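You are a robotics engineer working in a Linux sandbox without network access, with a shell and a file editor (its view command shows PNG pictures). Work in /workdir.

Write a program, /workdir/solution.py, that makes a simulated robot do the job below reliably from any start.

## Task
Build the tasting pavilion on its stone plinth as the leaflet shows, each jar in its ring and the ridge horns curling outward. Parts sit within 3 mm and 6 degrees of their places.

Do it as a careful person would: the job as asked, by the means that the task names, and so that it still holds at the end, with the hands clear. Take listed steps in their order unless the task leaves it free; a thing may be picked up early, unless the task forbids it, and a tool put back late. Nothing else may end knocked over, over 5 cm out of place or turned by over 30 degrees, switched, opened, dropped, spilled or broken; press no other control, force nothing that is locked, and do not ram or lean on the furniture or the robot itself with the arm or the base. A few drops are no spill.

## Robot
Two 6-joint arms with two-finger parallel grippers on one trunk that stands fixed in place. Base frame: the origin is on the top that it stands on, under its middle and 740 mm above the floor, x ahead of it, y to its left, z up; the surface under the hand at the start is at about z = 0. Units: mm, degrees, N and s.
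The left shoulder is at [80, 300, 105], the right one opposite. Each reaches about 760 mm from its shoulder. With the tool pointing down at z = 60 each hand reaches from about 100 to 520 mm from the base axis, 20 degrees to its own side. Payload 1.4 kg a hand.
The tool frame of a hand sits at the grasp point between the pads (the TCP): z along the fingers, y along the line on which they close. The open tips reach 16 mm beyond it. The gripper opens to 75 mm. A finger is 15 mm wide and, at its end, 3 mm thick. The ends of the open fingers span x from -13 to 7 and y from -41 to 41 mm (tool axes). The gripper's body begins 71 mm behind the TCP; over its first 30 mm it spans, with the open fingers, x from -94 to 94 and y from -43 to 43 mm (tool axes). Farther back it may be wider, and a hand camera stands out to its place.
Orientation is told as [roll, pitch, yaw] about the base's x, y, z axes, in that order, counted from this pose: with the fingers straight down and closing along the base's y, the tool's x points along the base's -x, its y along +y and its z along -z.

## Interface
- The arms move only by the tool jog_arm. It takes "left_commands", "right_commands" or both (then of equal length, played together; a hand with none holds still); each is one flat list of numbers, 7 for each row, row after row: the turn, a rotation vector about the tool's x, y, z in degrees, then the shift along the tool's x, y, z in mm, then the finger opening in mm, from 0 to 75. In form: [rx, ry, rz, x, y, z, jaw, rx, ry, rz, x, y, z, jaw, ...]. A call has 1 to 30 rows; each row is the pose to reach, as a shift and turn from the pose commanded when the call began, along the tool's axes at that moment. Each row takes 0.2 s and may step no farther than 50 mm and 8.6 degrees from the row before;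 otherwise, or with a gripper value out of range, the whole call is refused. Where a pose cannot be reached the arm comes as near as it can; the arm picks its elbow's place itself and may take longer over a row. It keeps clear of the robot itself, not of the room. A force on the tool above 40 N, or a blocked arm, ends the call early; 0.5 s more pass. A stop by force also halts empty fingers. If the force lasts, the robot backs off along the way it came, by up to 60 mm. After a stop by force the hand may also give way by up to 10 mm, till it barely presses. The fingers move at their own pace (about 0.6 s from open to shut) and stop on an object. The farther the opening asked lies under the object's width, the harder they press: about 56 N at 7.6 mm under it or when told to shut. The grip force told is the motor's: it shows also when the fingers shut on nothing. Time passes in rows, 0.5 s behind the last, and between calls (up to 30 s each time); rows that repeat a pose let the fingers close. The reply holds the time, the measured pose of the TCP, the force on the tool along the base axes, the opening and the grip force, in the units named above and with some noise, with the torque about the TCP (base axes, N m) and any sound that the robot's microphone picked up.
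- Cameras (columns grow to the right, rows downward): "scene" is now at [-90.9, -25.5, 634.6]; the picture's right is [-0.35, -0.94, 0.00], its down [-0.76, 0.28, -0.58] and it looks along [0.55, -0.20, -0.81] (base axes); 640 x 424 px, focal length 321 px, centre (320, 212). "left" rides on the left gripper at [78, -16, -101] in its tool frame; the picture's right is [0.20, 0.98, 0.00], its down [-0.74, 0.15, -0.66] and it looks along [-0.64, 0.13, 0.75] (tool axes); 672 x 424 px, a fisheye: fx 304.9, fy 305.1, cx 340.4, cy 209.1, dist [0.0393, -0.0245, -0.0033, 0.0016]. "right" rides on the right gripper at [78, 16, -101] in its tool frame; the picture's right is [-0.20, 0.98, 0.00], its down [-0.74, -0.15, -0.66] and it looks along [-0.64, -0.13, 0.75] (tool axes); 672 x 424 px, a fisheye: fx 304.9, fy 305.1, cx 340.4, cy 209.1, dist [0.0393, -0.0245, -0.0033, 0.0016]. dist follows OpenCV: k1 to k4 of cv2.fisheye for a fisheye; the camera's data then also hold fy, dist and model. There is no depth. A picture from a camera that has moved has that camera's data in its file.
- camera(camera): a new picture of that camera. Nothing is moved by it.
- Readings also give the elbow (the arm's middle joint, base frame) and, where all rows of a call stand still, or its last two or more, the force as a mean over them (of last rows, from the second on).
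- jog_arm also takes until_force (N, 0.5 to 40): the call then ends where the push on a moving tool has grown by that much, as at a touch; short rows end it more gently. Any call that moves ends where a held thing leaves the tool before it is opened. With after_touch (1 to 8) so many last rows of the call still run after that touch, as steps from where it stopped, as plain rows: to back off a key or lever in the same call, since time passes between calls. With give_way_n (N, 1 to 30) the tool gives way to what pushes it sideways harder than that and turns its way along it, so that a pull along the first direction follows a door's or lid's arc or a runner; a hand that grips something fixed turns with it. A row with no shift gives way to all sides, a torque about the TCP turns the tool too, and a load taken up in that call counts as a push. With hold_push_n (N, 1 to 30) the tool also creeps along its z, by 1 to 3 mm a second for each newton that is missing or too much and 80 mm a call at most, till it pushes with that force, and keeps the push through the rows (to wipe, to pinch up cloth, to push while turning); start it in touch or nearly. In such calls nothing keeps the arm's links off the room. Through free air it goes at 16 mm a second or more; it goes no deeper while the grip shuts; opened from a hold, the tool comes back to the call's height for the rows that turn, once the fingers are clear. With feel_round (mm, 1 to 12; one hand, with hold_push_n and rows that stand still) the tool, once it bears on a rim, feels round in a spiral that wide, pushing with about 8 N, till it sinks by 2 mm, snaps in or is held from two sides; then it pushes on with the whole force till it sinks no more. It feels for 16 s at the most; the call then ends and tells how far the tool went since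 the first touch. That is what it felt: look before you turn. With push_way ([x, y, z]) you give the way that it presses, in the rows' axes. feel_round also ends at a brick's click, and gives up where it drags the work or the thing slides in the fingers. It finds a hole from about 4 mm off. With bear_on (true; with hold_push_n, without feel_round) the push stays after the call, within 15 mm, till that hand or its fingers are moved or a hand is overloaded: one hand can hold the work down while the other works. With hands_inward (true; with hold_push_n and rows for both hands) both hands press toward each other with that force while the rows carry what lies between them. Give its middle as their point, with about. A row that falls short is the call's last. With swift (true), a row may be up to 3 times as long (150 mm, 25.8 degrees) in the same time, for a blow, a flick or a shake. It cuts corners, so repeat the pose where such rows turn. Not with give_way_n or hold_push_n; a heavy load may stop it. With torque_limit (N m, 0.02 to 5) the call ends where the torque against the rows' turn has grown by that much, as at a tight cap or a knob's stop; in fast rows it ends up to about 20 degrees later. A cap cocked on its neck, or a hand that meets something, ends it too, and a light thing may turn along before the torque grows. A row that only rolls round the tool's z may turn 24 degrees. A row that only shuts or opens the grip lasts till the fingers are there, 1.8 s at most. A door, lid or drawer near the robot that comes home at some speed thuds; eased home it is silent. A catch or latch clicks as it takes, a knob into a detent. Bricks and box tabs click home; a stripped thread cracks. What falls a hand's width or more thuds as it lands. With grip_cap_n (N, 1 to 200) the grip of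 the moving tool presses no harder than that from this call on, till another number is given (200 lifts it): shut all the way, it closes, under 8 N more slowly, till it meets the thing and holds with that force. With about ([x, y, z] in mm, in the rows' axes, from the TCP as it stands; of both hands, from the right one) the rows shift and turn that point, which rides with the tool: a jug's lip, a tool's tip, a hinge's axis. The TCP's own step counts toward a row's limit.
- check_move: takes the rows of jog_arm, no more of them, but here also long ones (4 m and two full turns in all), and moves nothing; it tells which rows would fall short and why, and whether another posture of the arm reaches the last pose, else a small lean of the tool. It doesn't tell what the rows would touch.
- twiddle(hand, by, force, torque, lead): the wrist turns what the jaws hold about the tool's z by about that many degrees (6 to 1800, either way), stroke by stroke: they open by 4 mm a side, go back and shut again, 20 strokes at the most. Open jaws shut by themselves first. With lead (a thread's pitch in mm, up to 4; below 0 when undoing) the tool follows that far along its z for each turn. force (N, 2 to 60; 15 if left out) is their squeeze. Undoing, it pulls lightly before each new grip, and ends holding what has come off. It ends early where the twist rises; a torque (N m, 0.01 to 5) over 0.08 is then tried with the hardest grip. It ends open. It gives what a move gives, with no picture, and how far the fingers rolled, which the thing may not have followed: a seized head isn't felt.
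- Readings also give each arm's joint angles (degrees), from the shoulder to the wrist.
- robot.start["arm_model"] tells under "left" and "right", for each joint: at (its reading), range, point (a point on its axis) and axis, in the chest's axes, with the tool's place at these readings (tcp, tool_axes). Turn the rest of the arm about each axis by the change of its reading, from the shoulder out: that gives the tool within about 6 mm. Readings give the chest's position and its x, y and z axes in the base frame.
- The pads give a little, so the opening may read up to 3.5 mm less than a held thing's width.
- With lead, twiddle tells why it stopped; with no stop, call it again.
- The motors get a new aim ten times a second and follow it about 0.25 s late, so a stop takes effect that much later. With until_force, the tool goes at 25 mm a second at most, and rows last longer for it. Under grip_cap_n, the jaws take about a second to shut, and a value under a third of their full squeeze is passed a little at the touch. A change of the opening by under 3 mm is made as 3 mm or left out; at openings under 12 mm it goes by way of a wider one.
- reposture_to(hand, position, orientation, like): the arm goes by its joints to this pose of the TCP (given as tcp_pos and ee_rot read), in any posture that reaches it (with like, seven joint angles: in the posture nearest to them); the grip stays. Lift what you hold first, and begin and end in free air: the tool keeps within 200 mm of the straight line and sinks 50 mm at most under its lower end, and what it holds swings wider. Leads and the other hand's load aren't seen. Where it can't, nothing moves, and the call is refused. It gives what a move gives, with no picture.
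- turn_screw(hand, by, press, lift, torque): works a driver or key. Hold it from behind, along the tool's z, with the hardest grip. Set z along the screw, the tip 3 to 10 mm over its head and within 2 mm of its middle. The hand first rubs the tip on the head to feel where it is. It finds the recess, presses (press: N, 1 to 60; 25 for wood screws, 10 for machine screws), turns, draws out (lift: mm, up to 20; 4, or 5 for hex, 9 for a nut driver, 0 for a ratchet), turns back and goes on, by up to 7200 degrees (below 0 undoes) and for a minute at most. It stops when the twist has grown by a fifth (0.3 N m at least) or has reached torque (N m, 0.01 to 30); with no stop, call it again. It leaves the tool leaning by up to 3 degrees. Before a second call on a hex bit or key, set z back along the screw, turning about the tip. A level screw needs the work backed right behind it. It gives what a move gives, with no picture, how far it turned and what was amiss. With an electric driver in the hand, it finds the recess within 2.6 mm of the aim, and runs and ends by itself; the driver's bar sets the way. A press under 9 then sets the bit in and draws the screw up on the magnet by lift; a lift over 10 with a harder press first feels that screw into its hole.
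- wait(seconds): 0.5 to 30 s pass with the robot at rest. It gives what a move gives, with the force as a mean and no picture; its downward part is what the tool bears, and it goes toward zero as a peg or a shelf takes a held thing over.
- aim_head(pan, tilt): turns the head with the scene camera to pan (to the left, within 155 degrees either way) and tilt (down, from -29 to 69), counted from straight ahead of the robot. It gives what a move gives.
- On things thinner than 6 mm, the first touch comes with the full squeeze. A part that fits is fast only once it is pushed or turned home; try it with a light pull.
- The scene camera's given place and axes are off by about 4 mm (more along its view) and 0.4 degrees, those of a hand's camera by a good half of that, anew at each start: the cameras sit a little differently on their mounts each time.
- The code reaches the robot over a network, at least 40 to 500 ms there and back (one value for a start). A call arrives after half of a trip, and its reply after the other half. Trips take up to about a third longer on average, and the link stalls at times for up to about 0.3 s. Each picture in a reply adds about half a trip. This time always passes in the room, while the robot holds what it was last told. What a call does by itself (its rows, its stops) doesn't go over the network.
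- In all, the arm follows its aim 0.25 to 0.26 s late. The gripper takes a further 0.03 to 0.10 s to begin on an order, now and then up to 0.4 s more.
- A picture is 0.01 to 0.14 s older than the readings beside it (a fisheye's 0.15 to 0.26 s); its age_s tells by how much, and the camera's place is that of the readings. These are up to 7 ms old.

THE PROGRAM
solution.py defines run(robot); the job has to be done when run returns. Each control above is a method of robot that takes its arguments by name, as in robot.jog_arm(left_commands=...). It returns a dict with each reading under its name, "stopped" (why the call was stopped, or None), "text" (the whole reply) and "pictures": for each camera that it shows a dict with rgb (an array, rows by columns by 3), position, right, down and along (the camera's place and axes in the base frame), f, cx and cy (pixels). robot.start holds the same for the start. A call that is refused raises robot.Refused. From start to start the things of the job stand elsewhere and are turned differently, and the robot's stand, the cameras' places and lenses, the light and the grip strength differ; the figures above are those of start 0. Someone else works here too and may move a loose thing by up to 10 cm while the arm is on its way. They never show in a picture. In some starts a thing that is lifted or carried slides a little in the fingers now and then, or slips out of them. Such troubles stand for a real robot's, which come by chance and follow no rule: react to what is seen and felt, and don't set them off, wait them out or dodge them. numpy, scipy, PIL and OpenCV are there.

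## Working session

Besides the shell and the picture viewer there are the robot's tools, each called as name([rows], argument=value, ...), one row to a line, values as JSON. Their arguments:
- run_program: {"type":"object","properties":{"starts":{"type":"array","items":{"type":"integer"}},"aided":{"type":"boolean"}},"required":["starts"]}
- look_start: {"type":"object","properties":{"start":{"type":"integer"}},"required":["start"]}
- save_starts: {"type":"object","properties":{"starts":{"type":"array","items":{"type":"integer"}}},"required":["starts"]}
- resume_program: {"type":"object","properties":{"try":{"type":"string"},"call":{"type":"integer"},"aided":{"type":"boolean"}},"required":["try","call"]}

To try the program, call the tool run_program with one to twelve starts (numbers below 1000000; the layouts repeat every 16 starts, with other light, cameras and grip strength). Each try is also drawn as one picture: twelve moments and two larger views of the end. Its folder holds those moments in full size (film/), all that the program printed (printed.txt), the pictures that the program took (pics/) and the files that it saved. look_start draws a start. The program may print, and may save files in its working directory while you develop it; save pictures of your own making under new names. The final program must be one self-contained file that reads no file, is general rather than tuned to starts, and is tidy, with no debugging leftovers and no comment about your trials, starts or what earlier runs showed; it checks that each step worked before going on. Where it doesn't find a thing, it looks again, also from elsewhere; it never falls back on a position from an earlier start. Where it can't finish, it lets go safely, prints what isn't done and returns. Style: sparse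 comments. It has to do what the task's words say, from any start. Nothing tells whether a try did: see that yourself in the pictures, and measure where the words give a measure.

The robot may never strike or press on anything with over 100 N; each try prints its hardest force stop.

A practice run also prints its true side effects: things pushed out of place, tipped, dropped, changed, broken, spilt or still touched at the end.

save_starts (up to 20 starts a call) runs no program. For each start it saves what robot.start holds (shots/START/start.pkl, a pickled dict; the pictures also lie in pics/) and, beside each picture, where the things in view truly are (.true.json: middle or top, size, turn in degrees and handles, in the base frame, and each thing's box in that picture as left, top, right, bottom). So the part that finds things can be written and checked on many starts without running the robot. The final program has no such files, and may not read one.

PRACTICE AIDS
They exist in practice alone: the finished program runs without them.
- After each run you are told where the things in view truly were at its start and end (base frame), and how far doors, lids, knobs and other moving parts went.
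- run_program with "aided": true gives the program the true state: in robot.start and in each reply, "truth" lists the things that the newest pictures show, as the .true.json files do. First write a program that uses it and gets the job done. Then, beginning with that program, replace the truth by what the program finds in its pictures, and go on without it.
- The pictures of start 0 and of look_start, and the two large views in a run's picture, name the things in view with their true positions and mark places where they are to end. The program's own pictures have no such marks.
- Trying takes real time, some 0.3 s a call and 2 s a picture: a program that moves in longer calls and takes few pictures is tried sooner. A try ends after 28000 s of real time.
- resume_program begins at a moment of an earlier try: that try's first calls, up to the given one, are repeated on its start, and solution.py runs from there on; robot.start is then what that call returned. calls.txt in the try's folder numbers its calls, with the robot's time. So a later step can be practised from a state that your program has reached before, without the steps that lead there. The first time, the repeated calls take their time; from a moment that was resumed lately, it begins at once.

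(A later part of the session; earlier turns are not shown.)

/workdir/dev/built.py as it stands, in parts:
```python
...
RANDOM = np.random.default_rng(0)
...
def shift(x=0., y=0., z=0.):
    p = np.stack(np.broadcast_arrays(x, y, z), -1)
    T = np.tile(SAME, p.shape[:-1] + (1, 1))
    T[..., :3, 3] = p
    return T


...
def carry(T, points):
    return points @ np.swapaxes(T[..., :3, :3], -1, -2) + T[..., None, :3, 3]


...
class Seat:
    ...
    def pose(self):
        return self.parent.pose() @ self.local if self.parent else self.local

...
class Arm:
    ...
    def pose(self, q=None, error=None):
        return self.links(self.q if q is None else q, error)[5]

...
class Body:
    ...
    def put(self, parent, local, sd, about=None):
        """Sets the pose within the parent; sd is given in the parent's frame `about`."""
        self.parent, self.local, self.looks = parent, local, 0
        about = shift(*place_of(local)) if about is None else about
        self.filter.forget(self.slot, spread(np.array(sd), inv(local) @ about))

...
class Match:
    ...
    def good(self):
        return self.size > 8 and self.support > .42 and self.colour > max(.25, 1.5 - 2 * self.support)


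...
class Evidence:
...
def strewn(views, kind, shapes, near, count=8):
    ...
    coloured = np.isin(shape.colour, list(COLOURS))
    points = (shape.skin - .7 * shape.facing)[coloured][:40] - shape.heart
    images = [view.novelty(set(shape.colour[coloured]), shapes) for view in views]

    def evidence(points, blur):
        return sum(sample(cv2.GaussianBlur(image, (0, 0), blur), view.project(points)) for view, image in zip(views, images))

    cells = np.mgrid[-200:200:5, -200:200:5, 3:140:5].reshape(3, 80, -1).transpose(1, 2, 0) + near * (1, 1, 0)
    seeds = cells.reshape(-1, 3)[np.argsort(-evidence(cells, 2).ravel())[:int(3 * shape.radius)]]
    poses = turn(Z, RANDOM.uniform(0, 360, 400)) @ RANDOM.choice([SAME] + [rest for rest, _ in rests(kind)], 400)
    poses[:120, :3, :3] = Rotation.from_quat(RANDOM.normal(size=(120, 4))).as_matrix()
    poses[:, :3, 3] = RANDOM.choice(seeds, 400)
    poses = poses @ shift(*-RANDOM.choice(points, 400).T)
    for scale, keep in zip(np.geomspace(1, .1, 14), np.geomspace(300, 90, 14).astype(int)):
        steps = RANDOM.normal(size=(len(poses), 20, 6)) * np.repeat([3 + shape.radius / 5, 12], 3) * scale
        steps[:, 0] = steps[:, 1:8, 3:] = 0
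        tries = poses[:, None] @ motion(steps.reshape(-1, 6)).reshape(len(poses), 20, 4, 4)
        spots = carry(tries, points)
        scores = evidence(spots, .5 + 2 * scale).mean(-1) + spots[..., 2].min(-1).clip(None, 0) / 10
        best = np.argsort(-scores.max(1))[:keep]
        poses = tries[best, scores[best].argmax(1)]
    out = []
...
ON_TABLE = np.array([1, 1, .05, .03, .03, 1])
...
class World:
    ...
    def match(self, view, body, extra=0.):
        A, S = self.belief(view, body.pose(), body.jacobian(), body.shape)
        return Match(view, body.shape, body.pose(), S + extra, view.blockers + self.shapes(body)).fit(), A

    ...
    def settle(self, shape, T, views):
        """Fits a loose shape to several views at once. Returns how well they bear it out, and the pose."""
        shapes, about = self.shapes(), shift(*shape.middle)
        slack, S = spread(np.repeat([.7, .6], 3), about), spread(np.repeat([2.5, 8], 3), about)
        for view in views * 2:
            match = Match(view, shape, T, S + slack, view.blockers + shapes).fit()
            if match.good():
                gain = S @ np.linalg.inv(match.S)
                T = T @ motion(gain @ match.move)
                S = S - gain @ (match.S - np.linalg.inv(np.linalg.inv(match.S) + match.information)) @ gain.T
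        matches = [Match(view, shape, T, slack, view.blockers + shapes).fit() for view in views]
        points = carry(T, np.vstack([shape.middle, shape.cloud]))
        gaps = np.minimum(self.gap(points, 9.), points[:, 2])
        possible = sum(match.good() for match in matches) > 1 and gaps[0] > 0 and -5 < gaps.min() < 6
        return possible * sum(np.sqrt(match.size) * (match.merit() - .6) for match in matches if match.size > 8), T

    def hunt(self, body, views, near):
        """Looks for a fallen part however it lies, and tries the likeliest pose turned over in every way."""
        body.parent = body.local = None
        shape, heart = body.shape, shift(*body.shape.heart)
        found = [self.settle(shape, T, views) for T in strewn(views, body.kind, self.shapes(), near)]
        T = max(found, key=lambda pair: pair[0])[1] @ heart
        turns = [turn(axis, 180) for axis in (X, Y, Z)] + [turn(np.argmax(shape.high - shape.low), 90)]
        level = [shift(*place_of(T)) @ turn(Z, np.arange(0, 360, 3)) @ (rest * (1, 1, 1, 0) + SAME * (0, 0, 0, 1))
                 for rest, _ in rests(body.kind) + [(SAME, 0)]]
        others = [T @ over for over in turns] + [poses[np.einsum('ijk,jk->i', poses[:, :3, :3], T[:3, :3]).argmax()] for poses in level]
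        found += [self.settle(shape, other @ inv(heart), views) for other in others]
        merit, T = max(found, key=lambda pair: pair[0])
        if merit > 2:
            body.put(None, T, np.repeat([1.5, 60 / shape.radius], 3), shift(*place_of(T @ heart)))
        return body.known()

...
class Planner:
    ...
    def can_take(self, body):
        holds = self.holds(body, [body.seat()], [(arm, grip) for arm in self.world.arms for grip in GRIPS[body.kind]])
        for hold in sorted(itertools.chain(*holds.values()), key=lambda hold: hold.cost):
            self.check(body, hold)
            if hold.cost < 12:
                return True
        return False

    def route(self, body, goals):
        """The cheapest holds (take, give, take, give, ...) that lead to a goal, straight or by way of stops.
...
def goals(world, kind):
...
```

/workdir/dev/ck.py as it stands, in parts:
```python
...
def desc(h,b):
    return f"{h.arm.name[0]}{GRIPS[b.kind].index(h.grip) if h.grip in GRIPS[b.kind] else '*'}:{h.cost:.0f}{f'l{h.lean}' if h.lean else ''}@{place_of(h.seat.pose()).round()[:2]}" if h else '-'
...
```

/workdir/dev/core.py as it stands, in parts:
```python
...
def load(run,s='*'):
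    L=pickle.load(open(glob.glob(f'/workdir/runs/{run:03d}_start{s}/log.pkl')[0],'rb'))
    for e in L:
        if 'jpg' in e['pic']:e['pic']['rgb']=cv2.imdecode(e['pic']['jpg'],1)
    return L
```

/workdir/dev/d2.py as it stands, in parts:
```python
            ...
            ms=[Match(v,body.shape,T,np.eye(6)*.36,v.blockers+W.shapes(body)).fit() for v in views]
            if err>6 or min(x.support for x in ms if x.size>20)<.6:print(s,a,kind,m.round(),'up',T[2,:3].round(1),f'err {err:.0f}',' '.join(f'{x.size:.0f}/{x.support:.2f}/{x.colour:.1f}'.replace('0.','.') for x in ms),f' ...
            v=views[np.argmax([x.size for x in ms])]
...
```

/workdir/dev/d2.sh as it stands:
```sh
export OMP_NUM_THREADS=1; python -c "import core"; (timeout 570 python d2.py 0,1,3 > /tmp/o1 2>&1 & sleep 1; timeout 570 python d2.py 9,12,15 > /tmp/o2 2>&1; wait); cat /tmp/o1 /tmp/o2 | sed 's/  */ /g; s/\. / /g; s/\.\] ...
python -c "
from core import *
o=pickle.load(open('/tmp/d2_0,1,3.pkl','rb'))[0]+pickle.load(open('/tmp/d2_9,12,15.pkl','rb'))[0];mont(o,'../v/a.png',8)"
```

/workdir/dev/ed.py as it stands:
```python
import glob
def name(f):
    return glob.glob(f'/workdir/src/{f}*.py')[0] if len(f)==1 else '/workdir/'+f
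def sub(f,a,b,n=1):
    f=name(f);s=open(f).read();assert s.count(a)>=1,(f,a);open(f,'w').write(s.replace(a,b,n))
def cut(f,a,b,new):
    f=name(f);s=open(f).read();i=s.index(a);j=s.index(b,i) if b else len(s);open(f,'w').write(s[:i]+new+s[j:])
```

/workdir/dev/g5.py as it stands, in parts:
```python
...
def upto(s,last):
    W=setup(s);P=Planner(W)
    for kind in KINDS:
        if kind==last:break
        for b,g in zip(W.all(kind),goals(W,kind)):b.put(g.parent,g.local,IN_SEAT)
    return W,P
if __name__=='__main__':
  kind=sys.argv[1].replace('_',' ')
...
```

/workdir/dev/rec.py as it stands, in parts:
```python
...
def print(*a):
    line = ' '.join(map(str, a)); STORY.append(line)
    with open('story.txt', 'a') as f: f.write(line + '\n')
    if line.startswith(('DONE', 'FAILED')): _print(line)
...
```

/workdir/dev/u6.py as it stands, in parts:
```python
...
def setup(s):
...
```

View /workdir/v/a.png

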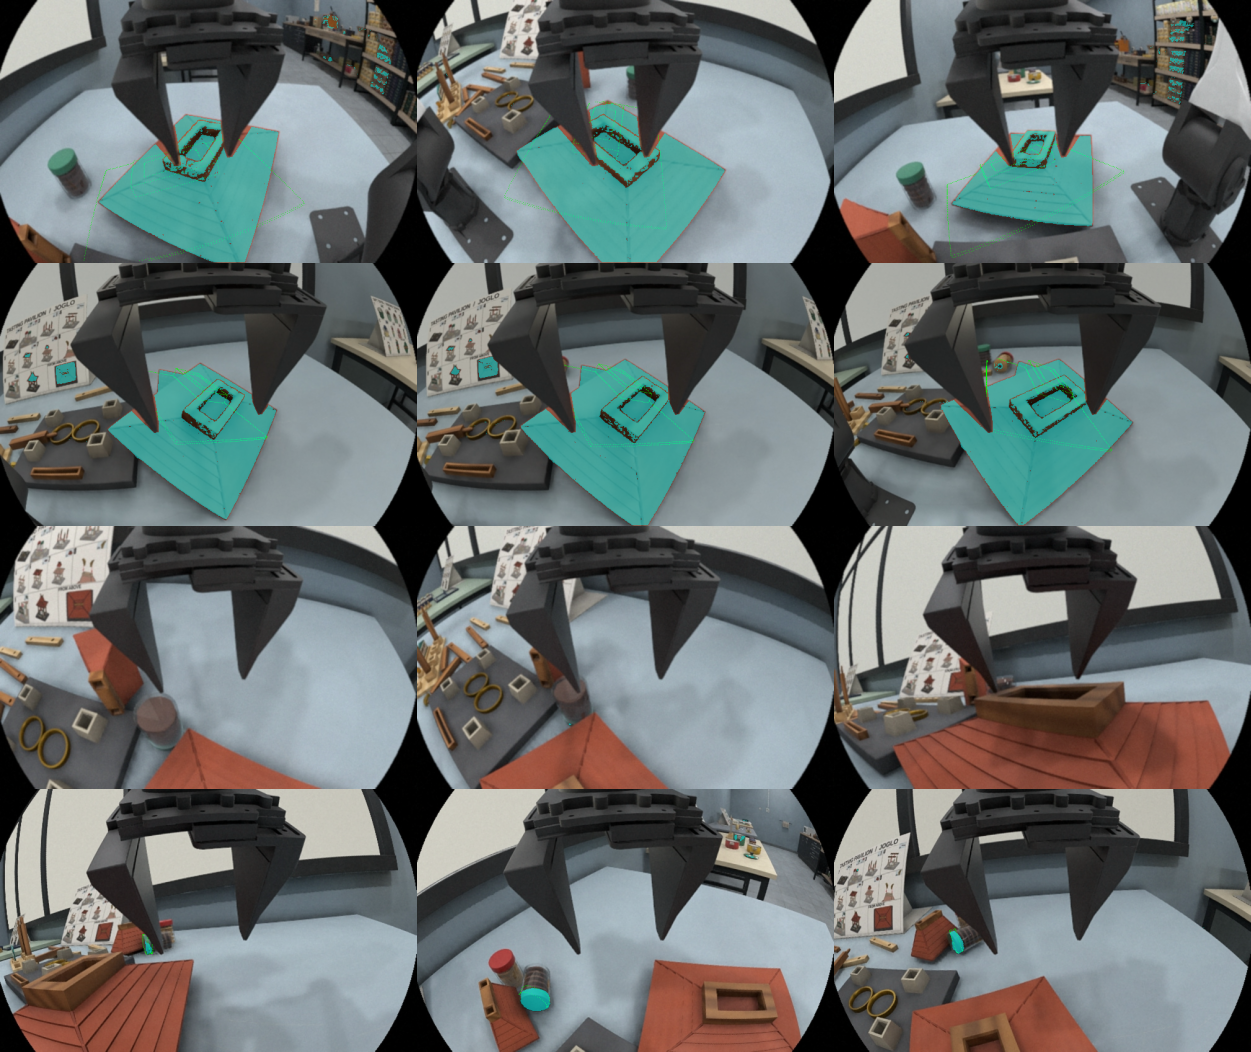

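```bash
cd /workdir/dev && python - <<'E'
from ed import *
sub('d',"""    seeds = cells.reshape(-1, 3)[np.argsort(-evidence(cells, 2).ravel())[:int(3 * shape.radius)]]
""","""    scores = evidence(cells, 2)
    seeds = cells[scores >= min(.8 * scores.max(), np.sort(scores.ravel())[-int(3 * shape.radius)])]
""")
sub('d',"    poses = poses @ shift(*-RANDOM.choice(points, 400).T)\n","    poses = poses @ shift(*RANDOM.choice(points, 400).T * -RANDOM.random(400))\n")
cut('e',"        possible = sum(match.good()","    def hunt(","""        if sum(match.good() for match in matches) < 2 or gaps[0] < 0 or not -12 < gaps.min() < 8:
            return 0, T
        merit = sum(np.sqrt(match.size) * (match.merit() - .6) for match in matches if match.size > 8)
        return merit - max(abs(gaps.min()) - 3, 0) / 3, T

""")
E
bash d2.sh | grep NOT
cat > d4.py <<'E'
from g5 import *
import g5,ck
g5.desc=ck.desc
F={**pickle.load(open('/tmp/d2_0,1,3.pkl','rb'))[1],**pickle.load(open('/tmp/d2_9,12,15.pkl','rb'))[1]}
def case(s,a):
    j,mine,_=F[s,a]
    if j not in mine:return
    W=setup(int(s));kind=W.bodies[j].kind;W,P=upto(int(s),kind);b=W.bodies[j];G=goals(W,kind)
    b.put(None,mine[j],ON_TABLE);return W,P,b,G
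if __name__=='__main__':
  for (s,a) in F:
    if s not in sys.argv[1].split(','):continue
    c=case(s,a)
    if not c or len(sys.argv)>2 and c[2].kind.split()[-1] not in sys.argv[2]:continue
    W,P,b,G=c;t=time.time();res=[]
    for g in G if b.kind=='horn' else G[:1]:
        try:res.append(' '.join(ck.desc(h,b).split('@')[0] for h in P.route(b,[g])))
        except Trouble:res.append('NOROUTE' if P.can_take(b) else 'NOTAKE')
    print(s,a,b.kind,'z',carry(b.pose(),b.shape.middle[None])[0,2].round(),b.pose()[2,:3].round(1),' | '.join(res),f'{time.time()-t:.0f}s',flush=True)
E
cat > d4.sh <<'E'
export OMP_NUM_THREADS=1; python -c "import core"; (timeout 570 python d4.py 0,1,3 $1 > /tmp/o1 2>&1 & sleep 1; timeout 570 python d4.py 9,12,15 $1 > /tmp/o2 2>&1; wait); cat /tmp/o1 /tmp/o2 | sed 's/  */ /g; s/\. / /g; s/\.\]/]/g; s/\.0 / /g' | sort -k3,4
E
```

```text
1 58 horn NOT FOUND [224 -74 97] [(227, -91, 10), (218, -28, 14)]
3 68 red jar NOT FOUND [ 374 -389 99] [(499, -394, 22)]
3 95 wide roof NOT FOUND [ 239 -527 83] [(233, -540, 43)]
9 55 red jar NOT FOUND [ 395 -438 111] [(560, -731, 22), (-6, -845, -718)]
9 75 steep roof NOT FOUND [ 420 -240 79] [(378, -281, 54)]
9 85 wide roof NOT FOUND [ 228 -462 109] [(228, -460, 31)]
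9 95 green jar NOT FOUND [ 395 -389 104] [(343, -356, 32)]
12 79 steep roof NOT FOUND [ 462 -273 104] [(461, -274, 139), (462, -274, 140)]
```

```bash
cd /workdir/dev && bash d4.sh
```

```text
12 99 green jar z 23 [ 1 0.3 -0 ] NOTAKE 1s
15 101 green jar z 23 [ 0.6 -0.8 -0 ] NOTAKE 1s
3 105 green jar z 29 [1 0.2 0.2] NOTAKE 1s
0 28 horn z 10 [-0 1 0.1] NOROUTE | NOROUTE 8s
1 28 horn z 15 [-1 0 0] NOTAKE | NOTAKE 3s
12 28 horn z 5 [-0 0.9 0.4] NOTAKE | NOTAKE 3s
15 28 horn z 10 [0 1 0.1] NOROUTE | NOROUTE 16s
15 58 horn z 5 [0 0.9 0.4] NOTAKE | NOTAKE 3s
3 28 horn z 5 [0 0.9 0.4] NOTAKE | NOTAKE 3s
3 58 horn z 4 [-1 -0.1 -0.1] NOTAKE | NOTAKE 3s
9 45 horn z 4 [-1 0 0] r24:5 r24:11 | NOROUTE 12s
0 73 long beam z 6 [ 0 -0 1] r24:-0 r24:7l6 0s
1 78 long beam z 21 [ 0.1 0.1 -1 ] NOTAKE 0s
12 69 long beam z 17 [-0 0.1 -1 ] NOTAKE 0s
15 71 long beam z 6 [0 0 1] r24:-0 r24:4l6 0s
3 78 long beam z 20 [1 0.1 0 ] NOTAKE 0s
9 65 long beam z 6 [-0 -0 1] r24:0 r24:4l6 0s
0 18 post z 58 [ 0.2 0.5 -0.8] NOTAKE 1s
0 48 post z 70 [0 0 1] r8:-0 r8:-0 0s
1 18 post z 18 [ 1 -0 0] NOTAKE 1s
1 48 post z 23 [-0.9 -0.4 0.2] l25:6 l25:5 r23:7 r23:5 3s
12 18 post z 18 [-1 0 0] NOTAKE 2s
12 48 post z 25 [-0.1 1 0.2] r24:7 r24:6 r22:6 r22:5 4s
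15 18 post z 80 [0.2 0 1 ] r8:3 r8:-1 0s
15 48 post z 79 [-0 0 1] r8:-0 r8:-1 0s
3 18 post z 29 [0 1 0.1] NOTAKE 2s
3 48 post z 80 [0 0 1] r14:1 r14:0 0s
9 18 post z 8 [1 0 0] NOTAKE 1s
9 35 post z 8 [ 1 -0 0] NOTAKE 1s
0 63 red jar z 43 [ 0.7 0.7 -0 ] NOTAKE 0s
1 68 red jar z 23 [-1 -0 -0] NOTAKE 0s
12 59 red jar z 21 [ 1 -0.1 0 ] NOTAKE 0s
0 38 sign z 35 [0 0 1] l14:1 l14:5l23 0s
1 38 sign z 40 [0.6 0 0.8] l13:1 l13:5l23 0s
12 38 sign z 18 [-0.9 0.3 -0.2] NOTAKE 1s
15 38 sign z 43 [-0 0 1] l12:1 l12:4l23 0s
3 38 sign z 43 [0 0 1] l7:3 l7:6l23 0s
15 81 steep roof z 37 [-0 0 1] r2:1 r2:1 0s
1 95 wide roof z 31 [ 0 -0 1] r4:0 r4:0 0s
12 89 wide roof z 38 [-0.3 0 1 ] r4:1 r4:1 0s
15 91 wide roof z 31 [-0 0 1] r4:-0 r4:1 0s
```

```bash
cd /workdir && wc -l src/*.py && cat mk.sh && cat src/h_build.py
```

```text
   210 src/a_geometry.py
   192 src/b_parts.py
   258 src/c_robot.py
   377 src/d_vision.py
   204 src/e_world.py
   303 src/f_plan.py
   122 src/g_act.py
   464 src/h_build.py
  2130 total
#!/bin/bash
cd /workdir; cat src/[a-z]_*.py dev/rec.py dev/$1.py > solution.py; python -m pyflakes solution.py 2>/dev/null | head; python -c "import solution"
# ---------------------------------------------------------------- the job

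STEPS = ('red jar', 'green jar', 'post', 'long beam', 'short beam', 'wide roof', 'steep roof', 'horn', 'sign')


def misfit(kind, pose, wanted):
    """Distance and angle between two poses of a part, whichever way round it fits."""
    count = 360 if 'jar' in kind else FOLDS.get(kind, 2)
    middle = shift(*SHAPES[kind].middle)
    off = amount(inv(wanted @ turn(Z, np.arange(count) * 360 / count) @ middle) @ pose @ middle)
    best = off[norm(off[:, 3:], axis=1).argmin()]
    return np.array([norm(best[:3]), norm(best[3:])])


def sits(body, seat, within=(2.6, 5.5)):
    return (misfit(body.kind, body.pose(), seat.pose()) < within).all()


class Builder:
    def __init__(self, robot):
        self.world = World(robot)
        self.hands = Hands(self.world)
        self.plan = self.hands.plan
        self.goals = {kind: goals(self.world, kind) for kind in STEPS}
        self.placed, self.missing = {}, {}

    def survey(self):
        world, hands, pictures = self.world, self.hands, self.world.robot.start['pictures']
        views = [world.picture(world.head, pictures['scene'])]
        for arm in world.arms:
            world.fit_fingers(world.picture(arm, pictures[arm.name]))
            hands.sync(arm)
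            hands.follow(arm, [arm.q, np.r_[arm.q[0], PARKS[arm.name][1:]]])
        views.append(world.picture(world.head))
        for arm in world.arms:
            hands.follow(arm, [arm.q, PARKS[arm.name]])
        views.append(world.picture(world.head))
        for body in world.bodies:
            if body.local is None:
                world.find(body, views)
        world.map_table(views)

    def calibrate(self, arm, targets):
        """Looks at the targets from the postures whose errors are least known."""
        world = self.world
        for k, target in enumerate(targets):
            point = carry(target.pose(), target.shape.middle[None])[0]
            q, _ = self.plan.vantages(arm, point, (200, 340), (0, 62))
            q = q[abs(q[:, 4] - 90) < 50]
            gaps = self.plan.clearance(arm, q, 75., within=(70., 52., 32.)[min(k, 2)])
            margin = max(gaps.max(initial=0) - 2, 30)
            q = RANDOM.permutation(q[gaps > margin])[:40]
            if len(q):
                merit = [arm.doubt(angles, target) for angles in q] if k else -abs(q[:, 4:] - (90, 0)).sum(1)
                with suppress(Trouble):
                    self.hands.go(arm, q[np.argmax(merit)], min(margin, 50))
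                    view = world.look(arm, [target])
                    if k < 3:
                        world.fit_fingers(view)
        self.hands.retire()

    # ------------------------------------------------------------ finding things again

    def overlook(self, point, *without):
        """A view of a point from above by a free hand, if one can get there."""
        world, hands = self.world, self.hands
        for arm in sorted(world.arms, key=lambda arm: abs(point[1] - 300 * arm.side) + RANDOM.normal(0, 100)):
            q, eyes = self.plan.vantages(arm, point, (230, 330), *(((0, 50), 0) if point[2] < 30 else ((0, 100), 60)))
            for i in RANDOM.permutation(len(q))[:0 if arm.held else 80]:
                if self.plan.clearance(arm, q[i], arm.jaw, within=36.)[0] > 35 and world.shows(eyes[i], point, *without):
                    with suppress(Trouble):
                        hands.go(arm, q[i], 25.)
                        return world.look(arm, without)

    def guesses(self, body, near):
        """Places at which to look for a thing, the likeliest first."""
        world = self.world
        for within in 170., 900.:
            self.hands.retire()
            if world.find(body, [world.look(world.head)], near, within, fallen=True):
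                place, body.local = place_of(body.pose()), None
                yield place
            yield near
        yield from sorted(itertools.product((170, 360, 550), range(-660, 340, 190), [0]), key=lambda p: norm(p - near))

    def regain(self, body, near, seat=None):
        """Finds a thing that was moved or has fallen, unless it is in the seat after all."""
        world = self.world
        self.placed.pop(body, None)
        arm = min(world.arms, key=lambda arm: norm(place_of(arm.pose()) - near))
        if seat and seat.parent:
            body.put(seat.parent, seat.local, IN_SEAT)
            body.depth = seat.depth
            for _ in range(2):
                view = self.overlook(carry(body.pose(), body.shape.middle[None])[0], body)
                if view and view.matches[body].used:
                    return
        body.parent = body.local = None
        if world.find(body, [world.look(arm)], near, 130., fallen=True):
            return
        for place in self.guesses(body, near):
            view = self.overlook(np.array([place[0], place[1], 10.]))
            if view and world.find(body, [view], place, 200., fallen=True):
                return
        raise Lost(f'the {body.kind} was not found')

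    def take_stock(self):
        """Finds what has slipped from a hand or was missed at its place."""
        for arm in self.world.arms:
            body = arm.held
            if body and not self.holding(arm, body.grip):
                print(f'the {body.kind} has slipped from the fingers')
                seat = body.bound_for
                near = place_of(body.pose())
                self.missing[body] = near, seat if seat and norm(place_of(seat.pose()) - near) < 40 else None
                arm.held = body.grip = body.parent = body.local = None
        for body in list(self.missing):
            self.regain(body, *self.missing[body])
            del self.missing[body]
        if not any(arm.held for arm in self.world.arms):
            self.review()

    def review(self):
        """Looks over the table for things that have been moved, and returns those that it finds anew."""
        world, moved = self.world, []
        view = world.look(world.head)
        for body, match in view.matches.items():
            if body.parent is None and match.size > 20 and not match.used and body.local[2, 2] > .9:
                was = body.local
                if world.find(body, [view], place_of(was), 130.):
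                    moved.append(body)
                else:
                    body.put(None, was, 3 * ON_TABLE)
        return moved

    # ------------------------------------------------------------ one part

    def watch(self, body, hold):
        """Checks that the part lies where the hand is going."""
        matches = self.world.look(hold.arm, [body, body.root()]).matches
        match = matches[body]
        if match.size > 15 and not match.used:
            raise Missing(body if matches[body.root()].used else body.root())
        if (misfit(body.kind, body.pose(), hold.seat.pose()) > 8).any():
            raise Trouble(f'the {body.kind} has moved')
        hold.seat = body.seat()
        return match.used

    def take(self, body, hold):
        hands, arm, grip = self.hands, hold.arm, hold.grip
        hands.park(self.world.other(arm))
        hands.grip(arm, grip.opening)
        for short in 90., 0.:
            hands.reach(arm, hold.clear(), short)
            seen = self.watch(body, hold)
        try:
            hands.glide(arm, hold.clear(.4), step=4.)
            if not (self.watch(body, hold) or seen):
                raise Missing(body)
            hands.glide(arm, hold.tool(), step=3.)
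            for _ in range(3):
                if norm(place_of(hold.tool()) - place_of(arm.pose())) > (.8 if body.kind == 'horn' else 1.5):
                    hands.glide(arm, hold.clear(.3), hold.tool(), step=3.)
            if carry(body.pose(), body.shape.corners)[:, 2].max() < 10:
                hands.glide(arm, shift(z=-2.8) @ hold.tool(), step=2.)
            local = inv(arm.pose()) @ body.pose()
            hands.grip(arm, 0)
            if not self.holding(arm, grip):
                raise Trouble(f'the fingers missed the {body.kind}')
        except Trouble:
            hands.grip(arm, grip.opening)
            hands.glide(arm, hold.clear(), partly=True)
            raise
        nominal = inv(hold.fold @ grip.pose)
        slide = amount(inv(PADS) @ local @ inv(nominal) @ PADS) * (1, 0, 1, 0, 1, 0)
        sd = (1.2, 1.2, 1.2, 5, 2.5, 3) if body.kind == 'horn' and grip.width > 10 else IN_HAND
        body.put(arm, PADS @ motion(slide) @ inv(PADS) @ nominal, sd, PADS)
        arm.held, body.grip = body, Grip(inv(body.local), grip.width, grip.opening)
        body.bound_for = hold.seat
        self.placed.pop(body, None)
        self.lift(body, hold)
        self.world.look(arm, [body])
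        body.grip.pose = inv(body.local)

    def lift(self, body, hold):
        """Draws the part out of the seat from where it is, till the readings show it clear."""
        arm, clear = hold.arm, hold.seat.depth + HOVER
        for extra in 0, 6, 12:
            height = self.offset(body, hold, 0)[1]
            if height > clear + 2:
                return
            way = hold.seat.way(hold.lean, np.linspace(height, clear + RUN_UP + extra, 4))
            self.hands.glide(arm, *way[1:] @ inv(way[0]) @ arm.pose(), step=4., partly=True)
        if self.offset(body, hold, 0)[1] < clear - 1:
            self.release(body, hold)
            raise Trouble(f'the {body.kind} does not come free')

    @staticmethod
    def holding(arm, grip):
        return max(grip.width - 5.5, 1.8) < arm.jaw < grip.width + 3.5

    def inspect(self, body, hold, source):
        """Looks at the part in the hand and at its seat, and tells whether the part looks as believed."""
        base = hold.seat.parent and hold.seat.parent.root()
        matches = self.world.look(source, [body, hold.seat.parent, base]).matches
        if base and matches[base].size > 100 and not matches[base].used and base in self.review():
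            raise Trouble(f'the {base.kind} has moved')
        slid = amount(inv(PADS) @ body.local @ body.grip.pose @ PADS)
        body.grip.pose = inv(body.local)
        if norm(slid[:3]) > 3 or norm(slid[3:]) > 4:
            self.plan.check(body, hold)
            if hold.cost == np.inf:
                raise Trouble(f'the {body.kind} slid in the fingers')
        return matches[body].used or matches[body].size < 20

    @staticmethod
    def offset(body, hold, height):
        """How far the part's foot is beside its way into the seat, and how high it is."""
        foot = body.shape.corners[body.shape.corners[:, 2] < 3]
        wanted, higher = hold.seat.way(hold.lean, [height, height + 1])
        off = carry(inv(wanted) @ body.pose(), foot) - carry(hold.fold, foot)
        up = unit(place_of(inv(wanted) @ higher))
        return norm(off - np.outer(off @ up, up), axis=1).max(), height + (off @ up).mean()

    def peer(self, body, hold):
        """Lets the other hand's camera look across the line of sight of this one's."""
        world, arm = self.world, self.world.other(hold.arm)
        point = carry(body.pose(), body.shape.middle[None] * (1, 1, .5))[0]
        q, eyes = self.plan.vantages(arm, point, (170, 420), (0, 100), 90, 6000)
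        sight, own = unit(point - place_of(eyes)), unit(point - place_of(hold.arm.eye()))
        merit = abs(sight @ own) + norm(point - place_of(eyes), axis=1) / 400 + abs(sight[:, 2] + .3) / 2
        load, tries = carry(body.pose(), body.shape.cloud), 0
        for i in np.argsort(merit + abs(q[:, 5]) / 900)[:400]:
            centres, radii = (np.concatenate(part) for part in zip(*arm.spheres(q[i])))
            if self.plan.clearance(arm, q[i], arm.jaw, within=26.)[0] < 25 or (cdist(load, centres) - radii).min() < 25:
                continue
            if world.shows(eyes[i], point, body):
                tries += 1
                with suppress(NoPath):
                    self.hands.go(arm, q[i])
                    try:
                        return self.inspect(body, hold, arm)
                    finally:
                        self.hands.park(arm)
                if tries > 2:
                    return

    def wiggle(self, body, hold, height):
        """Presses the part lightly into its seat while circling and twisting it a little."""
        angles = np.arange(1, 17) * np.pi / 4
        twist = min(4., 115 / norm(body.shape.corners[body.shape.corners[:, 2] < 3], axis=1).max())
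        part = hold.seat.way(hold.lean, height)
        sway = shift(1.5 * np.cos(angles), 1.5 * np.sin(angles)) @ turn(Z, twist * np.sin(angles / 2))
        self.hands.glide(hold.arm, *part @ sway @ inv(part) @ hold.tool(height), hold.tool(height), step=6.)

    def lower(self, body, hold):
        """Lets the part down by stages, with a wiggle where it sticks."""
        hands, arm, seat = self.hands, hold.arm, hold.seat
        top, wiggles = seat.depth + HOVER, 0
        for aim in np.linspace(top, -.8, int(np.ceil(top / 8)) + 1)[1:]:
            hands.glide(arm, hold.tool(aim), step=2.5)
            side, height = self.offset(body, hold, aim)
            while seat.parent and height > aim + 3.2:
                wiggles += 1
                if wiggles > 2 or side > 6:
                    raise Jammed(f'the {body.kind} did not go in')
                self.wiggle(body, hold, height - 3)
                side, height = self.offset(body, hold, aim)
        for _ in range(2):
            if self.offset(body, hold, 0)[1] > .4:
                hands.glide(arm, hold.tool(-1.5), step=2.5)
        if seat.parent:
            arm.strain()
            self.world.look(arm, [body, seat.parent])
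            if self.offset(body, hold, 0)[1] > max(2.5, .3 * seat.depth):
                raise Jammed(f'the {body.kind} did not go home')

    def give(self, body, hold):
        world, hands, arm, seat = self.world, self.hands, hold.arm, hold.seat
        top = seat.depth + HOVER
        body.bound_for = seat
        hands.park(world.other(arm))
        for short in 60., 0.:
            hands.reach(arm, hold.tool(top + RUN_UP), short)
            seen = self.inspect(body, hold, arm)
        if seat.parent and not seen:
            body.loosen(3.)
            raise Trouble(f'the {body.kind} does not lie in the fingers as it did')
        try:
            if seat.parent:
                hands.glide(arm, hold.tool(top + 3), step=3.)
                self.inspect(body, hold, world.head)
                self.inspect(body, hold, arm)
                self.peer(body, hold)
            for _ in range(6):
                if self.offset(body, hold, top)[0] < (.5 if seat.parent else 2):
                    break
                hands.glide(arm, hold.tool(top + RUN_UP), hold.tool(top), step=3.)
            self.lower(body, hold)
        except Trouble:
            if self.holding(arm, body.grip):
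                self.lift(body, hold)
            arm.unsettle()
            raise
        self.release(body, hold)

    def release(self, body, hold):
        hands, arm, seat = self.hands, hold.arm, hold.seat
        arm.held = body.grip = None
        sd = IN_SEAT if seat.parent else ON_TABLE * ((6, 6, 1, 1, 1, 20) if isinstance(seat, Tipple) else 1)
        body.put(seat.parent, seat.rest.local @ hold.fold, sd)
        body.depth = seat.depth
        self.missing[body] = place_of(body.pose()), body.seat()
        hands.grip(arm, hold.grip.opening)
        if isinstance(seat, (Slot, Tipple)):
            hands.glide(arm, hold.last(), step=2., partly=True)
        hands.glide(arm, hold.clear(.3), hold.clear(), step=4., partly=True)
        arm.unsettle()
        for source in arm, self.world.head:
            match = self.world.look(source, [body, seat.parent]).matches[body]
            if match.used and match.size > 12:
                del self.missing[body]
                return

    def choose(self, bodies, seats, regrip):
        """The one of these parts that is easiest to bring to one of the seats, with its route."""
        options = []
        for body in sorted(bodies, key=lambda body: body.grip is None):
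            if body.grip:
                with suppress(Trouble):
                    if not regrip:
                        return body, self.plan.route(body, seats)
                return body, self.plan.route(body, self.plan.stops(body))
            with suppress(Trouble):
                holds = self.plan.route(body, seats)
                astray = body.parent is not (self.world.rack if body.kind in RACKED else None)
                options.append((sum(hold.cost + LEG for hold in holds) - 99 * astray, len(options), body, holds))
        if not options:
            raise Trouble(f'no way to bring the {bodies[0].kind}')
        return min(options)[2:]

    def bring(self, bodies, seats, done):
        """Moves one of the parts toward the seats till it is `done`, starting afresh after each trouble."""
        troubles, failures = 0, self.plan.failures
        failures.clear()
        for _ in range(40):
            body = hold = None
            try:
                self.take_stock()
                for body in bodies:
                    if body.known() and not body.grip and done(body):
                        return body
                body, (take, give, *later) = self.choose(bodies, seats, regrip=troubles > 2)
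                hold = take or give
                if take:
                    self.take(body, take)
                    failures[take.arm, take.grip] += .5
                    troubles = 0
                else:
                    self.give(body, give)
                    for hold in later[:1]:
                        failures[hold.arm, hold.grip] += .5
            except Lost:
                raise
            except Trouble as trouble:
                print(f'{trouble}; trying again')
                troubles += 1
                if isinstance(trouble, Missing):
                    self.missing[trouble.body] = place_of(trouble.body.pose()), trouble.body.seat()
                elif hold:
                    failures[hold.arm, hold.grip] += 1
                if isinstance(trouble, Jammed):
                    body.loosen(.2)
        raise Lost(f'the {bodies[0].kind} would not go into its place')

    def fill(self, kind):
        """Fills the places for a kind of part in their order; a horn goes to whichever place suits it."""
        while self.spare(kind):
            seats = [goal for goal in self.goals[kind] if goal not in self.placed.values()][:2 if kind == 'horn' else 1]
            body = self.bring(self.spare(kind), seats, lambda body: any(sits(body, seat) for seat in seats))
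            self.placed[body] = next(seat for seat in seats if sits(body, seat))

    def spare(self, kind):
        return [body for body in self.world.all(kind) if body not in self.placed]

    # ------------------------------------------------------------ the whole

    def walled_in(self, body, kind):
        """Whether the body could not be taken once the parts of that kind are in their places."""
        parts = self.world.all(kind)
        saved = [(part.parent, part.local) for part in parts]
        for part, goal in zip(parts, self.goals[kind]):
            part.parent, part.local = goal.parent, goal.local
        free = self.plan.can_take(body)
        for part, state in zip(parts, saved):
            part.parent, part.local = state
        return not free

    def make_room(self, kind):
        """Moves later parts aside while they can still be reached."""
        plinth = place_of(self.world.plinth.pose())
        for body in self.world.bodies:
            if body.kind in STEPS[STEPS.index(kind) + 1:] and body.parent is None and self.walled_in(body, kind):
                was = place_of(body.pose())
                if norm(was - plinth) < 300 and self.plan.can_take(body):
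                    self.bring([body], self.plan.stops(body, 300.), lambda body: norm(place_of(body.pose()) - was) > 30)

    def prepare(self):
        world = self.world
        self.survey()
        for body in world.bodies:
            if not body.known() and body is not world.leaflet:
                self.regain(body, np.array([350., -150, 0]))
        right, left = world.arms
        self.calibrate(right, [world.plinth] * 4 + [world.rack, world.all('wide roof')[0], world.plinth])
        self.calibrate(left, [world.rack, world.plinth] * 3)

    def audit(self):
        """Looks at the pavilion from several sides, and returns the parts that are not seen in their places."""
        world, views = self.world, []
        for point in carry(world.plinth.pose(), np.array([(HALL, 0, 265), (-82, 0, 45), (HALL, 0, 265)])):
            views.append(self.overlook(point, *self.placed))
            self.hands.retire()
        views.append(world.look(world.head))
        wrong = []
        for body, goal in self.placed.items():
            seen = [view.matches[body].used for view in views if view and body in view.matches
                    and view.matches[body].size > 20]
            if not sits(body, goal, (3, 6)) or len(seen) > 1 and not any(seen):
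                wrong.append(body)
        return wrong

    def build(self):
        for kind in STEPS:
            self.make_room(kind)
            self.fill(kind)
        wrong = self.audit()
        loose = [body for body in wrong if body.kind in ('horn', 'sign')]
        for body in loose:
            self.missing[body] = place_of(body.pose()), self.placed.pop(body)
        self.fill('horn')
        self.fill('sign')
        return self.audit() if loose else wrong

    def stand_back(self):
        """Sets down whatever is still held, and takes the hands clear."""
        self.missing.clear()
        for arm in self.world.arms:
            with suppress(Trouble):
                if arm.held:
                    self.bring([arm.held], self.plan.stops(arm.held), lambda body: True)
        self.hands.retire()


def run(robot):
    builder = Builder(robot)
    try:
        builder.prepare()
        wrong = builder.build()
        print('Not seen in place: ' + ', '.join(body.kind for body in wrong) if wrong else 'The pavilion is built.')
    except Trouble as trouble:
        left = [body.kind for body in builder.world.bodies if body.kind in STEPS and body not in builder.placed]
        print(f'Stopped: {trouble}. Not done: {", ".join(sorted(left, key=STEPS.index))}.')
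    builder.stand_back()
```

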